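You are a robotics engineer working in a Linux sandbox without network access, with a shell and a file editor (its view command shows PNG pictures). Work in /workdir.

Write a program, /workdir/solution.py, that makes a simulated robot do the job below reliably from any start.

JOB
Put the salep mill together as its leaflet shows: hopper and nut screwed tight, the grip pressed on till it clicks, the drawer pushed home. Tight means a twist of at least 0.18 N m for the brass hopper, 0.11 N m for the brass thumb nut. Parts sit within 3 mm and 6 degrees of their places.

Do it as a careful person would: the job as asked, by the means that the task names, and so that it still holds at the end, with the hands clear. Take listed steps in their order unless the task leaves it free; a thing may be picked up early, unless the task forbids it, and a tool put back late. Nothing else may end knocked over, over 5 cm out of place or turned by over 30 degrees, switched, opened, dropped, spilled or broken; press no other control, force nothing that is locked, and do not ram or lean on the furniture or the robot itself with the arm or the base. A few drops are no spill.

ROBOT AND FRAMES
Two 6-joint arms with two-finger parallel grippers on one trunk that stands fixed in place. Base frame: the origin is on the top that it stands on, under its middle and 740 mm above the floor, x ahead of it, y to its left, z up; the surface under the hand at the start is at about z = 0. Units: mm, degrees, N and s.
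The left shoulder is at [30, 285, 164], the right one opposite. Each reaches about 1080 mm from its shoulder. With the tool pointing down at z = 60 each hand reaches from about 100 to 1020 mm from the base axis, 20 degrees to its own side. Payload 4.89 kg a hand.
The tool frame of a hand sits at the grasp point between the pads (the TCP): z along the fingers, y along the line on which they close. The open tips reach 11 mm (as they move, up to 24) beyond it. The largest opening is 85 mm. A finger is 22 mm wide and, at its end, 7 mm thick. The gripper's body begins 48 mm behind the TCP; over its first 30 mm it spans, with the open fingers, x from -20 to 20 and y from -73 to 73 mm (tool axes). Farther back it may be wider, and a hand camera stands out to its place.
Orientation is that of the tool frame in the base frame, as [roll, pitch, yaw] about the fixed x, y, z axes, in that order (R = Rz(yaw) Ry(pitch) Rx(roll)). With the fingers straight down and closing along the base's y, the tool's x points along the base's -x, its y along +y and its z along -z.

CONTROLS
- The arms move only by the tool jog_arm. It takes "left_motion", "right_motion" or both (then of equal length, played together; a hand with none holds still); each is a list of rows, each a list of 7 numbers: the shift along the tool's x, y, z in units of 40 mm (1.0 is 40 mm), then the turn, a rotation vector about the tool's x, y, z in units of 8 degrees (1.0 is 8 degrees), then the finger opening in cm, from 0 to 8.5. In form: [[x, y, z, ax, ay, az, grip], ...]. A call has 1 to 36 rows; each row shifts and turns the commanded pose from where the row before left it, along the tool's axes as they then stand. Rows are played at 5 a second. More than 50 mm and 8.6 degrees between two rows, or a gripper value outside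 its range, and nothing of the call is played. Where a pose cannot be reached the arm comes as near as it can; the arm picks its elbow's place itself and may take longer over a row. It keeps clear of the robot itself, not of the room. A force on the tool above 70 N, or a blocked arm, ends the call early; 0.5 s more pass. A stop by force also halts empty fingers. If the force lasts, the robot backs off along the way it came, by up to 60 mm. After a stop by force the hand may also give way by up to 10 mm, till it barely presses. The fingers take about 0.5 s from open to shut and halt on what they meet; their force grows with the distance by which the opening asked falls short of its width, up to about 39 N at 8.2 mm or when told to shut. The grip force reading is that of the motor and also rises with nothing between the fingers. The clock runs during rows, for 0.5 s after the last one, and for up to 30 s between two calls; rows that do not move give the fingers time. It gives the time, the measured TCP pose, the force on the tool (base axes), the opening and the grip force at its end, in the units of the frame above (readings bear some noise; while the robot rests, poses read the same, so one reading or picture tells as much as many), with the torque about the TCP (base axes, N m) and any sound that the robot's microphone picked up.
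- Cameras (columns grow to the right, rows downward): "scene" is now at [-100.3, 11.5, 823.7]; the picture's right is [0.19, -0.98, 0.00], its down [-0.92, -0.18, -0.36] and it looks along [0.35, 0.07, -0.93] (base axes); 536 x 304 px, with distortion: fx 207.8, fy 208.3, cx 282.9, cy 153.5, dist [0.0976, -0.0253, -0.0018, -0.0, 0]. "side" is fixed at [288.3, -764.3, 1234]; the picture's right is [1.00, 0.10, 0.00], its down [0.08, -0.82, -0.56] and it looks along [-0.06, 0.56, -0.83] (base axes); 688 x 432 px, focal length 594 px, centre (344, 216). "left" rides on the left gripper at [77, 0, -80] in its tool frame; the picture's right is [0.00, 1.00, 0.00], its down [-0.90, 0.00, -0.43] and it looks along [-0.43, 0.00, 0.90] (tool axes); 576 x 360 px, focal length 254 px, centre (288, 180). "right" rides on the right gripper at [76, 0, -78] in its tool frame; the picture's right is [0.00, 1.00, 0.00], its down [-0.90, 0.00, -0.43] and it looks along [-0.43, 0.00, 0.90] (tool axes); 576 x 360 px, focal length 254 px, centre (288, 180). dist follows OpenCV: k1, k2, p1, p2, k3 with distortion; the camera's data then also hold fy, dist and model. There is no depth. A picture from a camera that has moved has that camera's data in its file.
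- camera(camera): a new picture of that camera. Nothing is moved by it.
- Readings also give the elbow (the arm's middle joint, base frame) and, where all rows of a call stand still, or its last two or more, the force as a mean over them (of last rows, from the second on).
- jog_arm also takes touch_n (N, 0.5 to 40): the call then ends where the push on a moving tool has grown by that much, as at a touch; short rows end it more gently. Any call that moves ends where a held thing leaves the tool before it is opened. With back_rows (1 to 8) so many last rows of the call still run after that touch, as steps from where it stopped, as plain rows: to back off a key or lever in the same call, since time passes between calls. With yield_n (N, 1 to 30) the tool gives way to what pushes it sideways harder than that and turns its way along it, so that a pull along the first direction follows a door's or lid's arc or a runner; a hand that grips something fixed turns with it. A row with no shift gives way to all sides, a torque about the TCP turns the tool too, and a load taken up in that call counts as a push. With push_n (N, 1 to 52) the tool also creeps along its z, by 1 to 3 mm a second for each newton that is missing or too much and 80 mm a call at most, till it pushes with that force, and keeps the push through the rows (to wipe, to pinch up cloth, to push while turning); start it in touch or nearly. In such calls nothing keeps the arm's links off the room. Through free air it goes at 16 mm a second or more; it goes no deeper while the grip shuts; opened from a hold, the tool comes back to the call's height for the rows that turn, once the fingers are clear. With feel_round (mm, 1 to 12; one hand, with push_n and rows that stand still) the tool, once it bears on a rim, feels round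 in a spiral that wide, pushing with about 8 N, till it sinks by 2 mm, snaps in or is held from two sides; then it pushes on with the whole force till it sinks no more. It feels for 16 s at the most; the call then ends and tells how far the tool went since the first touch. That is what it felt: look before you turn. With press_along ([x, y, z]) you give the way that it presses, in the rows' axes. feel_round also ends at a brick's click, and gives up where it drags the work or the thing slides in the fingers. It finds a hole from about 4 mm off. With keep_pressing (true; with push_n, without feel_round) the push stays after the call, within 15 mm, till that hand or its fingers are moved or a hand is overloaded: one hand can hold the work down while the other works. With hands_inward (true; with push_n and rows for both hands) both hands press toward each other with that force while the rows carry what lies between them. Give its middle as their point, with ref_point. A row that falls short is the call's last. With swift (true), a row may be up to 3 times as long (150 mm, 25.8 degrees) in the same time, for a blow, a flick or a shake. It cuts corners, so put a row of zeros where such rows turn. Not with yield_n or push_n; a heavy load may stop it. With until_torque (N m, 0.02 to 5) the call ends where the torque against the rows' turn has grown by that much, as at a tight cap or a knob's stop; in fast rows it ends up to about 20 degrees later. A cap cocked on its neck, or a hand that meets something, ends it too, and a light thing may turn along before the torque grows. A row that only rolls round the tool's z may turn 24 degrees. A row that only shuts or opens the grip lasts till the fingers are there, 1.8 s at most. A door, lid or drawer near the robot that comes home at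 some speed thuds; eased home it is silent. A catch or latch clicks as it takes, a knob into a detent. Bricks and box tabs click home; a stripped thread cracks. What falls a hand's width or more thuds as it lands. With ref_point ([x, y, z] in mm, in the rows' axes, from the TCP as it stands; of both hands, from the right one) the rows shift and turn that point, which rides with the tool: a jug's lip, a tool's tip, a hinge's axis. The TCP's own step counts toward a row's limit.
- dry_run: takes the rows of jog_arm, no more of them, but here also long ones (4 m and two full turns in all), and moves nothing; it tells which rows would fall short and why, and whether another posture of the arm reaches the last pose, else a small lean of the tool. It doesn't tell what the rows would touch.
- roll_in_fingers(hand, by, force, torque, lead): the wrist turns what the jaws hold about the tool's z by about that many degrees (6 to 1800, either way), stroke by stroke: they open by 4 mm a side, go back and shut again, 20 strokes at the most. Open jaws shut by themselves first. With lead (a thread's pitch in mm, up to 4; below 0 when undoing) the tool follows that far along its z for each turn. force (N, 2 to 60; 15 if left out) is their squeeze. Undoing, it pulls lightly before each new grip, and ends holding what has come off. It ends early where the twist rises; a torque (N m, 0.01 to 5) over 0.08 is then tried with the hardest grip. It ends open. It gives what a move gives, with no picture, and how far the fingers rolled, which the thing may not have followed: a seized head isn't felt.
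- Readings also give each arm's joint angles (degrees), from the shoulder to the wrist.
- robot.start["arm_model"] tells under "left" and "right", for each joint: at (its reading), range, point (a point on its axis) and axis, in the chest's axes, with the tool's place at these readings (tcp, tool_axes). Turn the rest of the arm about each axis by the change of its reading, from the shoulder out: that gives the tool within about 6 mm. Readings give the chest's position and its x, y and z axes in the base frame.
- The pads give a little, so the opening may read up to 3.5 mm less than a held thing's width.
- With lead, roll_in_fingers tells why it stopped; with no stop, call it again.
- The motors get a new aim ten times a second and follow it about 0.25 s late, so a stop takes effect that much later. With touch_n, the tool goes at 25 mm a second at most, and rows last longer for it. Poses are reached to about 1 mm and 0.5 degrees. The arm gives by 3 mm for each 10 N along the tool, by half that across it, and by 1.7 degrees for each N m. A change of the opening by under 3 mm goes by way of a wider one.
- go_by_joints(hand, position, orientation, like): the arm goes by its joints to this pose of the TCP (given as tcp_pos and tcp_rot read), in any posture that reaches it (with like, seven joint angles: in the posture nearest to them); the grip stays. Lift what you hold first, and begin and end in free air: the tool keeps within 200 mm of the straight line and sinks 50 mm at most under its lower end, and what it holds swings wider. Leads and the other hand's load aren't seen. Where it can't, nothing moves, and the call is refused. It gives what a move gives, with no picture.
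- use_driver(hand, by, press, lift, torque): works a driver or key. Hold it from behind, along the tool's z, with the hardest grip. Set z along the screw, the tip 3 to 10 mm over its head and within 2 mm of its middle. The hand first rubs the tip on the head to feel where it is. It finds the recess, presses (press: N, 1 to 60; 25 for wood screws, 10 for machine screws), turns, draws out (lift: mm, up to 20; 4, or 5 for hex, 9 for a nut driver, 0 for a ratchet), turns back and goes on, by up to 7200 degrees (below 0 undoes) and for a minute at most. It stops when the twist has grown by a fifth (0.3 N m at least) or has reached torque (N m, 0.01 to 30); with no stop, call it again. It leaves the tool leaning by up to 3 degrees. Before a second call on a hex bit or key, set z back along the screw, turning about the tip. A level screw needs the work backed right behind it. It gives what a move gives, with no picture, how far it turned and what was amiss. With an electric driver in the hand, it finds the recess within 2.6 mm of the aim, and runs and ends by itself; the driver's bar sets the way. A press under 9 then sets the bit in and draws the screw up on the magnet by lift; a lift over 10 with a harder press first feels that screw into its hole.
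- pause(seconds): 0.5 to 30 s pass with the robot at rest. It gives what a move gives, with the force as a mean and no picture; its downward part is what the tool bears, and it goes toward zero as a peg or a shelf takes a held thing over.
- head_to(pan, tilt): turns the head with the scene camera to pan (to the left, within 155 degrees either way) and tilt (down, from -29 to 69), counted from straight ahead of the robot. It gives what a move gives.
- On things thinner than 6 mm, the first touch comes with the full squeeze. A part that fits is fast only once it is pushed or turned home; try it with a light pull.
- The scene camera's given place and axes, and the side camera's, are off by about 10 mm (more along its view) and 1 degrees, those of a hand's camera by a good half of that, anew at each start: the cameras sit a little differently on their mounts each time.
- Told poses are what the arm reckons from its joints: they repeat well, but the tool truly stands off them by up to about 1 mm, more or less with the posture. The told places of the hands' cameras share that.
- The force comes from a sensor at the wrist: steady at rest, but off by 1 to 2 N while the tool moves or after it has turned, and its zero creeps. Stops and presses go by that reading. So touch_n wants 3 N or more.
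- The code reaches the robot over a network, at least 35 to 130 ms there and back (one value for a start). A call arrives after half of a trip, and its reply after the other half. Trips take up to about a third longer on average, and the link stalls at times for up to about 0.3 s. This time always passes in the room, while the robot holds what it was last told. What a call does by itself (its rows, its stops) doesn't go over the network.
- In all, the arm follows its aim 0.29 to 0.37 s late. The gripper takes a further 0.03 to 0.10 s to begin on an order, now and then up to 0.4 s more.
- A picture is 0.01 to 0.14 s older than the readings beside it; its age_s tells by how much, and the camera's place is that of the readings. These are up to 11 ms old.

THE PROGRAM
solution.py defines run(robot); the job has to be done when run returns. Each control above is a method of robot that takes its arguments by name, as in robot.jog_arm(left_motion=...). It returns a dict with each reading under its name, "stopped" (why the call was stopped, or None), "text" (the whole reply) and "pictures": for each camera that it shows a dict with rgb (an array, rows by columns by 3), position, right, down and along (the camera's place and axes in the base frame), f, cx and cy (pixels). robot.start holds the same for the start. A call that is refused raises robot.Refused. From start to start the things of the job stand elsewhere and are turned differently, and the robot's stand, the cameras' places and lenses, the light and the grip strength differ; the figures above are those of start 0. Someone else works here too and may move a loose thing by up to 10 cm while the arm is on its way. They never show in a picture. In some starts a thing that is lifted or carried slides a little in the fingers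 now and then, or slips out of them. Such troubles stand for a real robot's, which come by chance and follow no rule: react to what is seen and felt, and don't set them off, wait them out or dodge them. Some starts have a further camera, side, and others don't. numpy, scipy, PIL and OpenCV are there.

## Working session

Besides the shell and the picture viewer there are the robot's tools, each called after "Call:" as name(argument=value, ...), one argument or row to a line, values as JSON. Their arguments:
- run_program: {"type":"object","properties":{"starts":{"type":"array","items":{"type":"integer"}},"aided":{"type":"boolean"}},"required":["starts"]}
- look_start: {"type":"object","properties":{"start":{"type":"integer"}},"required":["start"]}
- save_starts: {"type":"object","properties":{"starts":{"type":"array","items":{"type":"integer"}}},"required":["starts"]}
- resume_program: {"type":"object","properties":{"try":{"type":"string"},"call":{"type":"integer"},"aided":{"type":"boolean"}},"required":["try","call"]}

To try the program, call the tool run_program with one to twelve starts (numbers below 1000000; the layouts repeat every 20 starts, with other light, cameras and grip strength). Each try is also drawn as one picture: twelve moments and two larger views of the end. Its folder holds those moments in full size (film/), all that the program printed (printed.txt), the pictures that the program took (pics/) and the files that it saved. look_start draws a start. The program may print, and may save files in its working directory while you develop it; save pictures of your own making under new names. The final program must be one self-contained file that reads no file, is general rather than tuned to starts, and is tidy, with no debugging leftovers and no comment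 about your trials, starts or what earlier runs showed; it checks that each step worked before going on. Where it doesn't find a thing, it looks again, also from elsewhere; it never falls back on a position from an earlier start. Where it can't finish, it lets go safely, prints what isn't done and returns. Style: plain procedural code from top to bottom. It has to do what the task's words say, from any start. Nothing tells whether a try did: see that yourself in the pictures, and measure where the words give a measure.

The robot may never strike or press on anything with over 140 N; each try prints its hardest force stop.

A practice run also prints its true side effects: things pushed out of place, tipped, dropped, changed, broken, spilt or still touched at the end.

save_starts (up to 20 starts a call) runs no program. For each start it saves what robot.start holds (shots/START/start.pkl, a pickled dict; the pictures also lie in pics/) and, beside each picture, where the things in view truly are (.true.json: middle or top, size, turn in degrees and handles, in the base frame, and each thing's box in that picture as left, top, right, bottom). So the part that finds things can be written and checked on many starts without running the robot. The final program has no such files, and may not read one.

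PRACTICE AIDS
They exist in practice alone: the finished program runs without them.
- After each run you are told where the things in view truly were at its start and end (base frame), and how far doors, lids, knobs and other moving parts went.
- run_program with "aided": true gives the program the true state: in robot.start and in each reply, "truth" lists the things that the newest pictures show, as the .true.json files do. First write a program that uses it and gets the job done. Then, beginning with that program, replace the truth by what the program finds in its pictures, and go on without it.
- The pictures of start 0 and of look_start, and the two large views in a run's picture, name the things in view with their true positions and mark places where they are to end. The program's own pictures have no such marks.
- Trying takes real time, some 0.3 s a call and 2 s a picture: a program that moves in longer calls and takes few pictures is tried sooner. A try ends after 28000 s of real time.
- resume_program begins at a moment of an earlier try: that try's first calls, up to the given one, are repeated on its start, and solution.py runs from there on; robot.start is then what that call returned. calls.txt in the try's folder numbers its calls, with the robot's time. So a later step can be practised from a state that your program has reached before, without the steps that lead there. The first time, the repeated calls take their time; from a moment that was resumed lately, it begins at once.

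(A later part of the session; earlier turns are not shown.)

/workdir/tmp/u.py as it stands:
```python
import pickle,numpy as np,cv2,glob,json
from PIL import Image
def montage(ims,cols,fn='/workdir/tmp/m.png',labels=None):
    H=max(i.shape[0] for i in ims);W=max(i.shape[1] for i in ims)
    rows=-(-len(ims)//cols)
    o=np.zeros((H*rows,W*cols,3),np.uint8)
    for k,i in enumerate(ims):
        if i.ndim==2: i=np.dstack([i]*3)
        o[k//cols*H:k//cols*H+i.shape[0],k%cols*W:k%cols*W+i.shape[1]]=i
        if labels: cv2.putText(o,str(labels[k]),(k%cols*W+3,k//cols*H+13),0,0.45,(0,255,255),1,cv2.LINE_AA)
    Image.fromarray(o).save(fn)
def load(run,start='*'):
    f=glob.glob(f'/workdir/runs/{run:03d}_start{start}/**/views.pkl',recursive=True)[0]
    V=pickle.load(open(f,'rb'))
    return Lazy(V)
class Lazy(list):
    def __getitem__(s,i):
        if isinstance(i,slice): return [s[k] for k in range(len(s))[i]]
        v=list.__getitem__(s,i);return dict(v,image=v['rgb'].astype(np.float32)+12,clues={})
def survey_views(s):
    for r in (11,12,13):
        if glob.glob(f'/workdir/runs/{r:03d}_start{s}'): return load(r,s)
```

Call:
run_program(
  starts=[331,352,374,395,416,438],
)

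```text
start 331: the program ran to its end; ended at 1224 s after 406 calls; force stops 0; side effects: none; picture: runs/026_start331/film.png
truly, at the start (base frame, mm): mill box middle [288.0, 43.0, 40.0], turned -90.0 degrees; powder drawer middle [198.0, 408.0, 27.0], turned 153.0 degrees; burr spindle middle [400.0, 224.0, 63.0], turned -37.0 degrees; ring burr middle [404.0, 51.0, 10.0], turned 54.0 degrees; hopper cover middle [263.0, -154.0, 21.0], turned 8.0 degrees; mill crank middle [154.0, -14.0, 13.0], turned -154.0 degrees; brass hopper middle [120.0, 223.0, 28.0], turned 114.0 degrees; brass thumb nut middle [189.0, -252.0, 20.0], turned -101.0 degrees; wooden grip middle [175.0, -171.0, 26.0], turned 99.0 degrees; mill leaflet middle [580.0, 23.0, 133.0], turned -92.0 degrees; crank board middle [297.0, -218.0, 16.0], turned -85.0 degrees; burr board middle [306.0, 287.0, 16.0], turned -100.0 degrees
truly, at the end (base frame, mm): mill box middle [290.0, 44.0, 40.0], turned -89.0 degrees; powder drawer middle [275.0, 44.0, 39.0], turned -89.0 degrees; burr spindle middle [290.0, 43.0, 112.0], turned -157.0 degrees; ring burr middle [290.0, 44.0, 80.0], turned 90.0 degrees; hopper cover middle [289.0, 43.0, 130.0], turned 4.0 degrees; mill crank middle [291.0, 7.0, 155.0], turned -88.0 degrees; brass hopper middle [290.0, 44.0, 98.0], turned 165.0 degrees; brass thumb nut middle [290.0, 42.0, 163.0], turned 165.0 degrees; wooden grip middle [293.0, -30.0, 168.0], turned 53.0 degrees; burr board middle [306.0, 287.0, 16.0], turned -100.0 degrees
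Setback: the drawer slipped out of the fingers.
Setback: the drawer missed its opening.
Setback: the spindle slipped out of the fingers.
The mill is put together.

start 352: the program ran to its end; ended at 993 s after 372 calls; force stops 0; side effects: none; picture: runs/026_start352/film.png
truly, at the start (base frame, mm): mill box middle [291.0, 2.0, 40.0], turned -89.0 degrees; powder drawer middle [142.0, 83.0, 17.0], turned 24.0 degrees; burr spindle middle [109.0, 212.0, 10.0], turned -110.0 degrees; ring burr middle [317.0, 277.0, 20.0], turned 111.0 degrees; hopper cover middle [351.0, -227.0, 21.0], turned 0.0 degrees; mill crank middle [183.0, -268.0, 19.0], turned -113.0 degrees; brass hopper middle [303.0, 145.0, 38.0], turned 6.0 degrees; brass thumb nut middle [295.0, -181.0, 20.0], turned 165.0 degrees; wooden grip middle [429.0, -26.0, 16.0], turned 112.0 degrees; mill leaflet middle [582.0, 41.0, 133.0], turned -90.0 degrees; crank board middle [328.0, -222.0, 16.0], turned -90.0 degrees; burr board middle [318.0, 205.0, 16.0], turned -91.0 degrees
truly, at the end (base frame, mm): mill box middle [288.0, 0.0, 40.0], turned -94.0 degrees; powder drawer middle [274.0, 2.0, 39.0], turned -94.0 degrees; burr spindle middle [288.0, 1.0, 112.0], turned 18.0 degrees; ring burr middle [288.0, 0.0, 80.0], turned 86.0 degrees; hopper cover middle [288.0, 0.0, 130.0], turned -22.0 degrees; mill crank middle [286.0, -35.0, 155.0], turned -93.0 degrees; brass hopper middle [288.0, 0.0, 98.0], turned -53.0 degrees; brass thumb nut middle [288.0, 0.0, 163.0], turned -19.0 degrees; wooden grip middle [284.0, -72.0, 169.0], turned 94.0 degrees
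Setback: the box or a thing near it has moved.
Setback: the fingers missed the spindle.
Setback: the crank slipped out of the fingers.
The mill is put together.

start 374: the program ran to its end; ended at 940 s after 345 calls; force stops 0; side effects: none; picture: runs/026_start374/film.png
truly, at the start (base frame, mm): mill box middle [345.0, 47.0, 40.0], turned -76.0 degrees; powder drawer middle [304.0, 381.0, 24.0], turned -60.0 degrees; burr spindle middle [239.0, 217.0, 63.0], turned 109.0 degrees; ring burr middle [152.0, 181.0, 10.0], turned -54.0 degrees; hopper cover middle [268.0, -127.0, 21.0], turned 17.0 degrees; mill crank middle [155.0, -22.0, 13.0], turned 174.0 degrees; brass hopper middle [149.0, 73.0, 28.0], turned -101.0 degrees; brass thumb nut middle [315.0, -285.0, 20.0], turned -28.0 degrees; wooden grip middle [428.0, -283.0, 16.0], turned 155.0 degrees; mill leaflet middle [580.0, -5.0, 133.0], turned -91.0 degrees; burr board middle [328.0, 258.0, 16.0], turned -90.0 degrees; crank board middle [284.0, -195.0, 16.0], turned -96.0 degrees
truly, at the end (base frame, mm): mill box middle [344.0, 47.0, 40.0], turned -80.0 degrees; powder drawer middle [330.0, 45.0, 39.0], turned -79.0 degrees; burr spindle middle [344.0, 47.0, 112.0], turned -147.0 degrees; ring burr middle [344.0, 48.0, 80.0], turned 100.0 degrees; hopper cover middle [343.0, 47.0, 130.0], turned 19.0 degrees; mill crank middle [352.0, 11.0, 155.0], turned -78.0 degrees; brass hopper middle [344.0, 47.0, 98.0], turned -42.0 degrees; brass thumb nut middle [344.0, 45.0, 163.0], turned 45.0 degrees; wooden grip middle [359.0, -25.0, 167.0], turned -176.0 degrees
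The mill is put together.

start 395: the program ran to its end; ended at 950 s after 355 calls; force stops 0; side effects: none; picture: runs/026_start395/film.png
truly, at the start (base frame, mm): mill box middle [223.0, 1.0, 40.0], turned -81.0 degrees; powder drawer middle [371.0, 339.0, 22.0], turned 177.0 degrees; burr spindle middle [280.0, 336.0, 53.0], turned 27.0 degrees; ring burr middle [337.0, 182.0, 20.0], turned 85.0 degrees; hopper cover middle [229.0, -162.0, 21.0], turned 179.0 degrees; mill crank middle [132.0, -180.0, 13.0], turned 27.0 degrees; brass hopper middle [168.0, 139.0, 33.0], turned -140.0 degrees; brass thumb nut middle [268.0, -309.0, 20.0], turned -117.0 degrees; wooden grip middle [366.0, 57.0, 16.0], turned -99.0 degrees; mill leaflet middle [570.0, -7.0, 133.0], turned -90.0 degrees; burr board middle [325.0, 206.0, 16.0], turned -89.0 degrees; crank board middle [313.0, -249.0, 16.0], turned -90.0 degrees
truly, at the end (base frame, mm): mill box middle [237.0, 2.0, 40.0], turned -85.0 degrees; powder drawer middle [223.0, 1.0, 39.0], turned -85.0 degrees; burr spindle middle [237.0, 2.0, 112.0], turned -94.0 degrees; ring burr middle [236.0, 2.0, 80.0], turned 94.0 degrees; hopper cover middle [237.0, 2.0, 130.0], turned 171.0 degrees; mill crank middle [240.0, -34.0, 155.0], turned -85.0 degrees; brass hopper middle [237.0, 2.0, 98.0], turned 142.0 degrees; brass thumb nut middle [237.0, 2.0, 163.0], turned 33.0 degrees; wooden grip middle [243.0, -70.0, 168.0], turned -126.0 degrees
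Setback: the spindle did not go home in its seat.
Setback: the crank slipped out of the fingers.
The mill is put together.

start 416: the program ran to its end; ended at 896 s after 315 calls; force stops 0; side effects: none; picture: runs/026_start416/film.png
truly, at the start (base frame, mm): mill box middle [245.0, 42.0, 40.0], turned 10.0 degrees; powder drawer middle [199.0, 294.0, 27.0], turned -129.0 degrees; burr spindle middle [400.0, 412.0, 53.0], turned -90.0 degrees; ring burr middle [417.0, 323.0, 20.0], turned 164.0 degrees; hopper cover middle [419.0, -91.0, 21.0], turned 37.0 degrees; mill crank middle [484.0, 14.0, 13.0], turned 93.0 degrees; brass hopper middle [434.0, 179.0, 34.0], turned 136.0 degrees; brass thumb nut middle [439.0, -168.0, 20.0], turned -119.0 degrees; wooden grip middle [163.0, -145.0, 12.0], turned -78.0 degrees; mill leaflet middle [625.0, 38.0, 133.0], turned -89.0 degrees; crank board middle [378.0, -172.0, 16.0], turned -90.0 degrees; burr board middle [331.0, 270.0, 16.0], turned -76.0 degrees
truly, at the end (base frame, mm): mill box middle [244.0, 43.0, 40.0], turned 9.0 degrees; powder drawer middle [246.0, 29.0, 39.0], turned 9.0 degrees; burr spindle middle [245.0, 43.0, 112.0], turned 118.0 degrees; ring burr middle [244.0, 42.0, 80.0], turned -171.0 degrees; hopper cover middle [244.0, 42.0, 130.0], turned 114.0 degrees; mill crank middle [281.0, 47.0, 155.0], turned 7.0 degrees; brass hopper middle [244.0, 43.0, 98.0], turned 149.0 degrees; brass thumb nut middle [245.0, 43.0, 163.0], turned 114.0 degrees; wooden grip middle [317.0, 52.0, 168.0], turned 11.0 degrees; burr board middle [331.0, 270.0, 16.0], turned -76.0 degrees
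The mill is put together.

start 438: the program ran to its end; ended at 1149 s after 406 calls; force stops 0; side effects: none; picture: runs/026_start438/film.png
truly, at the start (base frame, mm): mill box middle [338.0, 86.0, 40.0], turned -89.0 degrees; powder drawer middle [253.0, 341.0, 27.0], turned 142.0 degrees; burr spindle middle [195.0, 50.0, 53.0], turned -133.0 degrees; ring burr middle [382.0, 335.0, 20.0], turned -175.0 degrees; hopper cover middle [469.0, 88.0, 11.0], turned 93.0 degrees; mill crank middle [252.0, -112.0, 23.0], turned 114.0 degrees; brass hopper middle [358.0, 211.0, 38.0], turned 163.0 degrees; brass thumb nut middle [424.0, -260.0, 10.0], turned 103.0 degrees; wooden grip middle [484.0, -263.0, 16.0], turned 128.0 degrees; mill leaflet middle [620.0, 93.0, 133.0], turned -90.0 degrees; crank board middle [349.0, -111.0, 16.0], turned -89.0 degrees; burr board middle [362.0, 306.0, 16.0], turned -96.0 degrees
truly, at the end (base frame, mm): mill box middle [336.0, 102.0, 40.0], turned -103.0 degrees; powder drawer middle [322.0, 105.0, 39.0], turned -103.0 degrees; ring burr middle [336.0, 102.0, 80.0], turned -103.0 degrees; hopper cover middle [336.0, 102.0, 130.0], turned 49.0 degrees; mill crank middle [328.0, 67.0, 155.0], turned -103.0 degrees; brass hopper middle [336.0, 102.0, 98.0], turned 130.0 degrees; brass thumb nut middle [336.0, 102.0, 163.0], turned 121.0 degrees; wooden grip middle [320.0, 31.0, 168.0], turned 175.0 degrees; burr board middle [362.0, 306.0, 16.0], turned -96.0 degrees; purple t-shirt middle [317.0, -645.0, 29.0], its own corners (two of the hem, then the upper outer ends) [[338.0, -596.0, 2.0], [332.0, -662.0, 1.0], [336.0, -728.0, 1.0], [280.0, -579.0, 1.0]], the middle of its top edge [306.0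, -697.0, 24.0], 20% lying open
Setback: the cover slipped out of the fingers.
Setback: the fingers missed the cover.
Setback: the fingers missed the cover.
Setback: the cover slipped out of the fingers.
The mill is put together.
```

View /workdir/runs/026_start438/film.png

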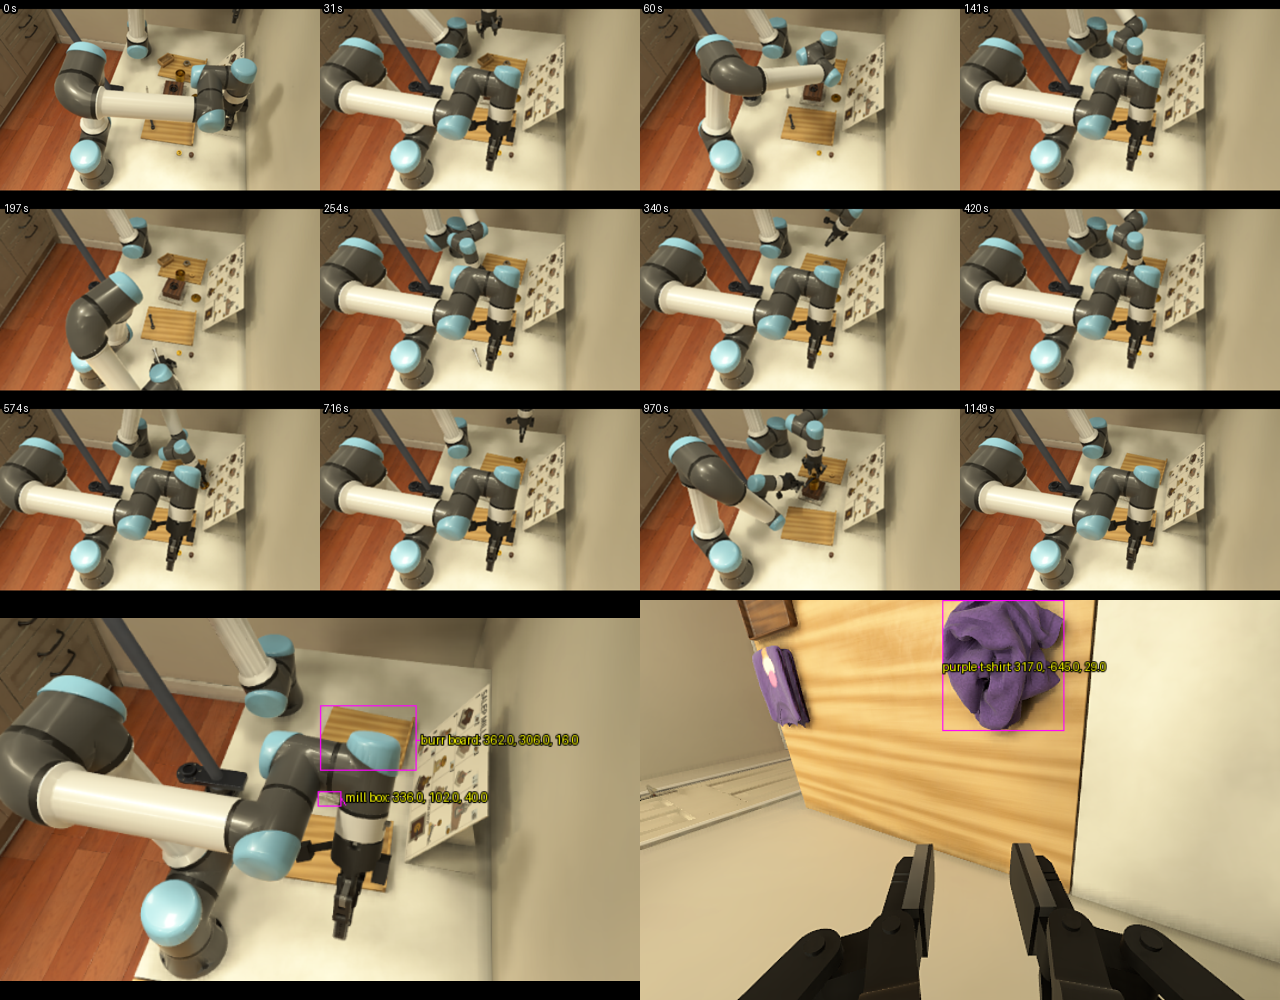

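```bash
cd /workdir; md5sum solution.py; ls runs/026_start438 runs/026_start438/film; cat runs/026_start438/printed.txt; wc -l runs/026_start438/calls.txt; head -c 1500 runs/026_start438/calls.txt; ls runs/026_start438/pics | wc -l
```

```text
8402aed6b94b3060efc7976dbc125037  solution.py
runs/026_start438:
calls.txt
film
film.png
pics
printed.txt
solution.py

runs/026_start438/film:
00_0s.png
01_31s.png
02_60s.png
03_141s.png
04_197s.png
05_254s.png
06_340s.png
07_420s.png
08_574s.png
09_716s.png
10_970s.png
11_1149s.png
Setback: the cover slipped out of the fingers.
Setback: the fingers missed the cover.
Setback: the fingers missed the cover.
Setback: the cover slipped out of the fingers.
The mill is put together.
406 runs/026_start438/calls.txt
1 1.0 s jog_arm
2 1.9 s jog_arm
3 4.1 s jog_arm
4 6.9 s jog_arm
5 7.0 s camera
6 9.0 s jog_arm
7 9.1 s camera
8 11.6 s jog_arm
9 11.7 s camera
10 15.1 s jog_arm
11 15.2 s camera
12 19.4 s jog_arm
13 22.6 s jog_arm
14 22.7 s camera
15 24.7 s jog_arm
16 24.8 s camera
17 27.3 s jog_arm
18 27.4 s camera
19 30.9 s jog_arm
20 30.9 s camera
21 38.0 s jog_arm
22 38.1 s camera
23 40.9 s jog_arm
24 41.0 s camera
25 43.7 s jog_arm
26 43.9 s camera
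27 48.8 s jog_arm
28 53.8 s jog_arm
29 53.9 s camera
30 56.6 s jog_arm
31 56.7 s camera
32 59.5 s jog_arm
33 59.6 s camera
34 93.0 s jog_arm
35 93.1 s camera
36 96.2 s jog_arm
37 102.2 s jog_arm
38 102.3 s camera
39 132.3 s jog_arm
40 132.4 s camera
41 134.0 s jog_arm
42 134.1 s camera
43 136.8 s jog_arm
44 138.5 s jog_arm
45 140.7 s jog_arm
46 142.5 s jog_arm
47 143.8 s jog_arm
48 143.9 s camera
49 165.6 s jog_arm
50 170.4 s jog_arm
51 170.4 s camera
52 172.3 s jog_arm
53 175.1 s jog_arm
54 176.6 s jog_arm
55 178.4 s jog_arm
56 178.5 s camera
57 182.0 s jog_arm
58 187.0 s jog_arm
59 192.9 s jog_arm
60 195.3 s jog_arm
61 197.0 s jog_arm
62 199.1 s jog_arm
63 202.5 s jog_arm
64 202.6 s camera
65 206.1 s jog_arm
66 206.2 s camera
67 209.3 s jog_arm
68 215.9 s jog_arm
69 216.0 s camera
70 228.2 s jog_arm
71 228.3 s camera
72 231.2 s jog_arm
73 231.3 s camera
74 234.8 s jog_arm
75 236.4 s jog_arm
76 238.2 s jog_arm
77 238.3 s camera
78 240.5 s jog_arm
79 244.7 s jog_arm
80 244.8 s camera
81 247.2 s jog_arm
82 250.0 s jog_arm
83 250.1 s camera
84 2220
```

```bash
cd /workdir; cat tmp/strip.py 2>/dev/null || (ls; ls tmp); ls runs/026_start438/pics | grep png | tr '\n' ' '; echo; sed -n 150,406p runs/026_start438/calls.txt | awk '{printf "%s:%s:%s ", $1,$2,substr($4,1,4)}'
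```

```text
# strip.py run/start first last [cols] [width]
import sys;sys.path.insert(0,'/workdir/tmp')
from u import *
r,s=sys.argv[1].split('/');F=sorted(glob.glob(f'/workdir/runs/{int(r):03d}_start{s}/pics/*.png'))[4:]
idx=eval(sys.argv[2]);cols=int(sys.argv[3]);w=1440//cols
F=[F[i] for i in idx]
montage([cv2.resize(np.array(Image.open(f).convert('RGB')),(w,w*5//8),interpolation=cv2.INTER_AREA) for f in F],cols,labels=[f'{i} '+f.split('/')[-1][:5] for i,f in zip(idx,F)])
000_left.png 000_right.png 000_scene.png 000_side.png 006_right.png 008_right.png 010_right.png 013_right.png 017_left.png 019_left.png 021_left.png 024_left.png 027_left.png 029_left.png 032_left.png 036_right.png 039_right.png 042_right.png 045_right.png 049_left.png 052_left.png 054_left.png 061_left.png 065_right.png 071_right.png 081_right.png 083_right.png 087_left.png 090_left.png 092_left.png 096_left.png 100_left.png 103_left.png 110_left.png 112_left.png 120_left.png 124_right.png 126_right.png 130_right.png 134_right.png 137_right.png 148_right.png 152_left.png 154_left.png 158_left.png 161_left.png 165_left.png 171_left.png 174_left.png 176_left.png 180_left.png 183_left.png 187_left.png 193_left.png 195_left.png 217_left.png 220_left.png 222_left.png 226_left.png 230_right.png 234_left.png 237_right.png 240_left.png 242_left.png 248_left.png 250_left.png 252_left.png 255_right.png 258_right.png 260_right.png 266_left.png 268_left.png 272_right.png 275_left.png 277_left.png 282_left.png 286_left.png 288_left.png 290_left.png 292_left.png 295_left.png 297_left.png 301_left.png 304_left.png 306_left.png 316_left.png 319_left.png 321_left.png 325_left.png 328_left.png 330_left.png 345_left.png 348_right.png 350_right.png 354_right.png 357_right.png 359_right.png 370_right.png 373_right.png 377_left.png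 412_left.png 414_left.png 416_left.png 424_left.png 427_right.png 429_right.png 433_right.png 436_right.png 438_right.png 450_left.png 
150:388.1:jog_ 151:389.9:jog_ 152:390.0:came 153:392.5:jog_ 154:394.3:jog_ 155:394.4:came 156:396.6:jog_ 157:399.4:jog_ 158:399.5:came 159:401.0:jog_ 160:403.3:jog_ 161:405.1:jog_ 162:407.1:jog_ 163:408.6:jog_ 164:408.7:came 165:412.4:jog_ 166:412.5:came 167:414.4:jog_ 168:417.1:jog_ 169:418.7:jog_ 170:420.5:jog_ 171:478.1:roll 172:482.6:jog_ 173:484.2:jog_ 174:485.9:jog_ 175:487.3:jog_ 176:488.7:jog_ 177:490.1:jog_ 178:491.4:jog_ 179:492.8:jog_ 180:494.1:jog_ 181:495.5:jog_ 182:496.9:jog_ 183:498.6:jog_ 184:500.2:jog_ 185:501.8:jog_ 186:502.1:came 187:513.9:jog_ 188:514.0:came 189:517.4:jog_ 190:517.5:came 191:520.4:jog_ 192:521.9:jog_ 193:523.7:jog_ 194:523.8:came 195:526.7:jog_ 196:530.5:jog_ 197:535.3:jog_ 198:535.4:came 199:540.7:jog_ 200:543.7:jog_ 201:543.8:came 202:546.9:jog_ 203:552.3:jog_ 204:552.4:came 205:563.9:jog_ 206:567.1:jog_ 207:567.2:came 208:570.7:jog_ 209:570.8:came 210:573.9:jog_ 211:575.7:jog_ 212:578.2:jog_ 213:580.9:jog_ 214:580.9:came 215:584.0:jog_ 216:584.1:came 217:589.5:jog_ 218:589.6:came 219:594.3:jog_ 220:599.5:jog_ 221:599.5:came 222:610.5:jog_ 223:610.6:came 224:614.2:jog_ 225:614.3:came 226:617.3:jog_ 227:619.3:jog_ 228:621.8:jog_ 229:627.9:jog_ 230:630.9:jog_ 231:631.0:came 232:638.0:jog_ 233:638.1:came 234:642.7:jog_ 235:647.9:jog_ 236:648.0:came 237:667.4:jog_ 238:670.6:jog_ 239:670.7:came 240:674.4:jog_ 241:674.5:came 242:677.9:jog_ 243:679.5:jog_ 244:681.2:jog_ 245:681.3:came 246:686.5:jog_ 247:689.3:jog_ 248:692.0:jog_ 249:692.1:came 250:696.0:jog_ 251:696.1:came 252:702.3:jog_ 253:702.4:came 254:706.7:jog_ 255:706.8:came 256:716.0:jog_ 257:716.1:came 258:719.4:jog_ 259:719.5:came 260:722.4:jog_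 261:724.0:jog_ 262:725.8:jog_ 263:725.9:came 264:728.4:jog_ 265:731.1:jog_ 266:731.2:came 267:734.2:jog_ 268:734.2:came 269:735.8:jog_ 270:737.0:jog_ 271:738.2:jog_ 272:739.4:jog_ 273:740.6:jog_ 274:744.8:jog_ 275:746.5:jog_ 276:748.5:jog_ 277:749.9:jog_ 278:750.0:came 279:755.1:jog_ 280:755.2:came 281:758.6:jog_ 282:758.7:came 283:761.8:jog_ 284:763.3:jog_ 285:765.1:jog_ 286:765.2:came 287:767.6:jog_ 288:770.4:jog_ 289:770.5:came 290:772.4:jog_ 291:772.5:came 292:773.9:jog_ 293:775.1:jog_ 294:778.8:jog_ 295:781.3:jog_ 296:783.9:jog_ 297:786.5:jog_ 298:789.0:jog_ 299:791.6:jog_ 300:794.1:jog_ 301:796.7:jog_ 302:798.5:jog_ 303:800.5:jog_ 304:801.6:jog_ 305:801.7:came 306:809.1:jog_ 307:812.0:jog_ 308:812.1:came 309:815.8:jog_ 310:815.9:came 311:818.7:jog_ 312:820.2:jog_ 313:822.0:jog_ 314:822.1:came 315:824.5:jog_ 316:828.1:jog_ 317:828.2:came 318:830.4:jog_ 319:830.6:came 320:832.1:jog_ 321:833.3:jog_ 322:834.5:jog_ 323:835.6:jog_ 324:836.8:jog_ 325:839.3:jog_ 326:841.1:jog_ 327:843.1:jog_ 328:844.3:jog_ 329:844.4:came 330:846.2:jog_ 331:848.6:jog_ 332:848.7:came 333:850.5:jog_ 334:853.2:jog_ 335:856.7:jog_ 336:856.8:came 337:859.5:jog_ 338:861.0:jog_ 339:862.8:jog_ 340:914.1:roll 341:918.6:jog_ 342:970.0:roll 343:974.6:jog_ 344:1033.1:roll 345:1035.7:jog_ 346:1037.3:jog_ 347:1039.0:jog_ 348:1040.4:jog_ 349:1041.8:jog_ 350:1043.1:jog_ 351:1044.5:jog_ 352:1045.8:jog_ 353:1047.2:jog_ 354:1048.6:jog_ 355:1049.9:jog_ 356:1051.3:jog_ 357:1052.7:jog_ 358:1054.0:jog_ 359:1055.4:jog_ 360:1057.2:jog_ 361:1058.7:jog_ 362:1059.9:jog_ 363:1063.7:jog_ 364:1065.3:jog_ 365:1067.0:jog_ 366:1071.3:jog_ 367:1074.7:jog_ 368:1074.8:came 369:1076.4:jog_ 370:1076.5:came 371:1079.6:jog_ 372:1079.7:came 373:1082.4:jog_ 374:1083.9:jog_ 375:1085.6:jog_ 376:1087.2:jog_ 377:1088.3:jog_ 378:1090.1:jog_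 379:1090.2:came 380:1098.1:jog_ 381:1100.9:jog_ 382:1101.2:came 383:1104.9:jog_ 384:1104.9:came 385:1107.8:jog_ 386:1109.3:jog_ 387:1111.1:jog_ 388:1111.2:came 389:1113.9:jog_ 390:1117.0:jog_ 391:1117.1:came 392:1119.2:jog_ 393:1119.3:came 394:1121.5:jog_ 395:1122.7:jog_ 396:1123.8:jog_ 397:1125.0:jog_ 398:1129.0:jog_ 399:1130.8:jog_ 400:1132.7:jog_ 401:1134.7:jog_ 402:1135.8:jog_ 403:1140.5:jog_ 404:1144.1:jog_ 405:1144.2:came 406:1148.6:jog_ 
```

```bash
cd /workdir; export OMP_NUM_THREADS=1 OPENBLAS_NUM_THREADS=1; grep -n "def montage" -A14 tmp/u.py; ls runs/026_start438/pics/*.png | wc -l; python tmp/strip.py 26/438 "range(51,81)" 5
```

```text
3:def montage(ims,cols,fn='/workdir/tmp/m.png',labels=None):
4-    H=max(i.shape[0] for i in ims);W=max(i.shape[1] for i in ims)
5-    rows=-(-len(ims)//cols)
6-    o=np.zeros((H*rows,W*cols,3),np.uint8)
7-    for k,i in enumerate(ims):
8-        if i.ndim==2: i=np.dstack([i]*3)
9-        o[k//cols*H:k//cols*H+i.shape[0],k%cols*W:k%cols*W+i.shape[1]]=i
10-        if labels: cv2.putText(o,str(labels[k]),(k%cols*W+3,k//cols*H+13),0,0.45,(0,255,255),1,cv2.LINE_AA)
11-    Image.fromarray(o).save(fn)
12-def load(run,start='*'):
13-    f=glob.glob(f'/workdir/runs/{run:03d}_start{start}/**/views.pkl',recursive=True)[0]
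14-    V=pickle.load(open(f,'rb'))
15-    return Lazy(V)
16-class Lazy(list):
17-    def __getitem__(s,i):
110
```

View /workdir/tmp/m.png

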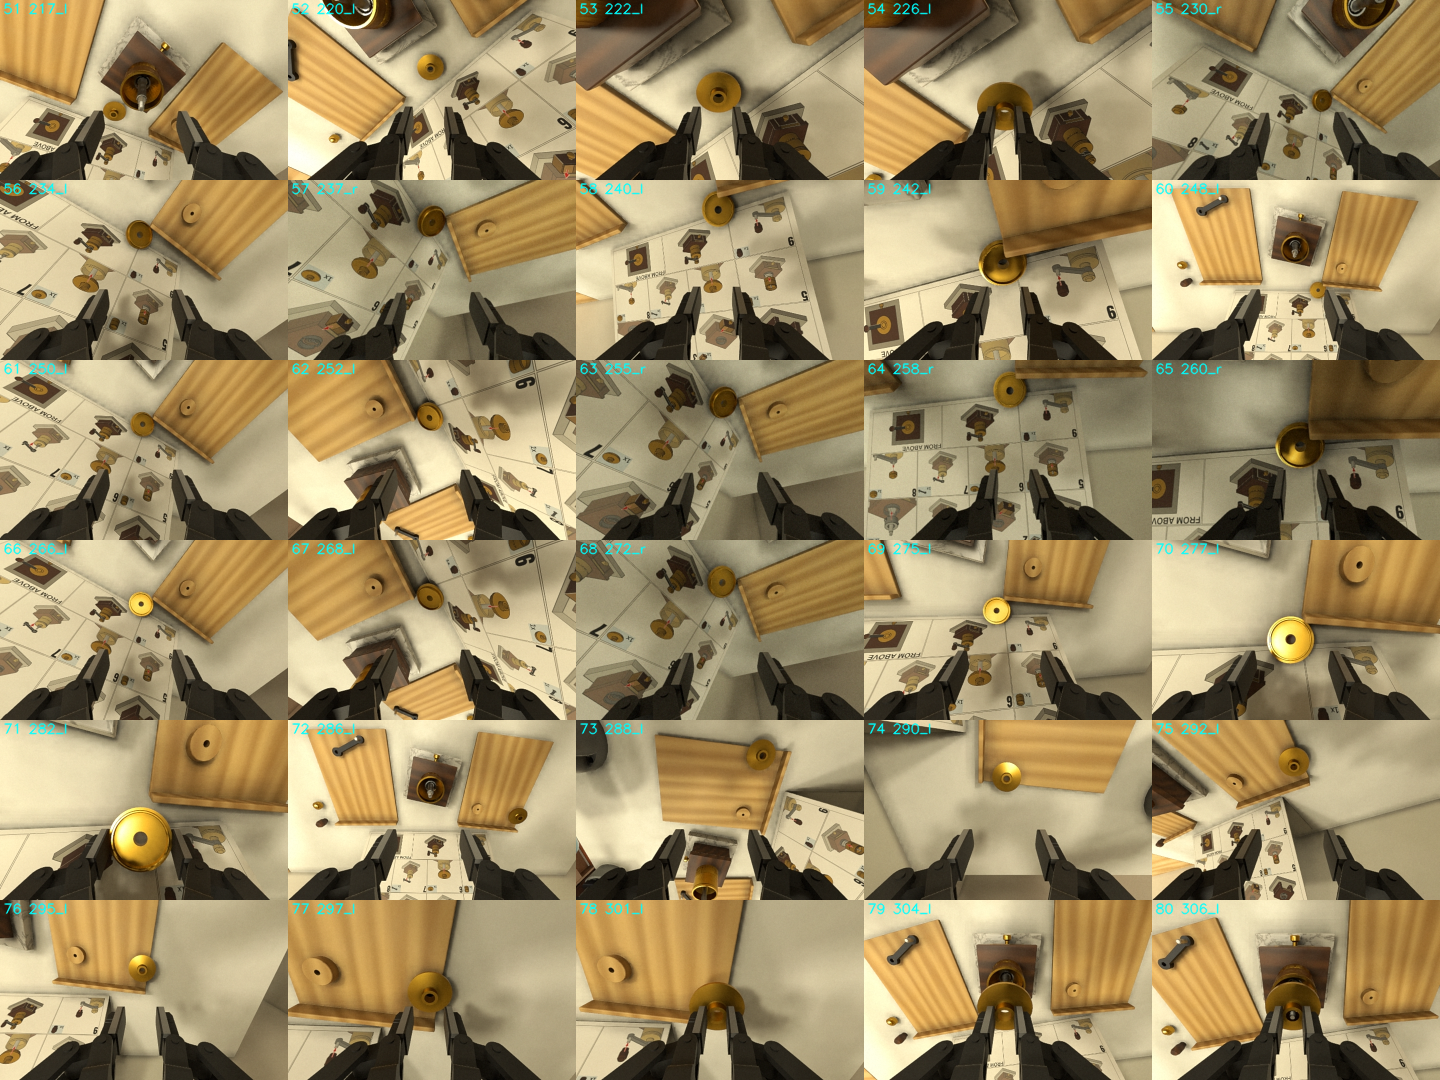

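```bash
cd /workdir; export OMP_NUM_THREADS=1 OPENBLAS_NUM_THREADS=1; python tmp/strip.py 26/438 "range(81,106)" 5
```

```text
(no output)
```

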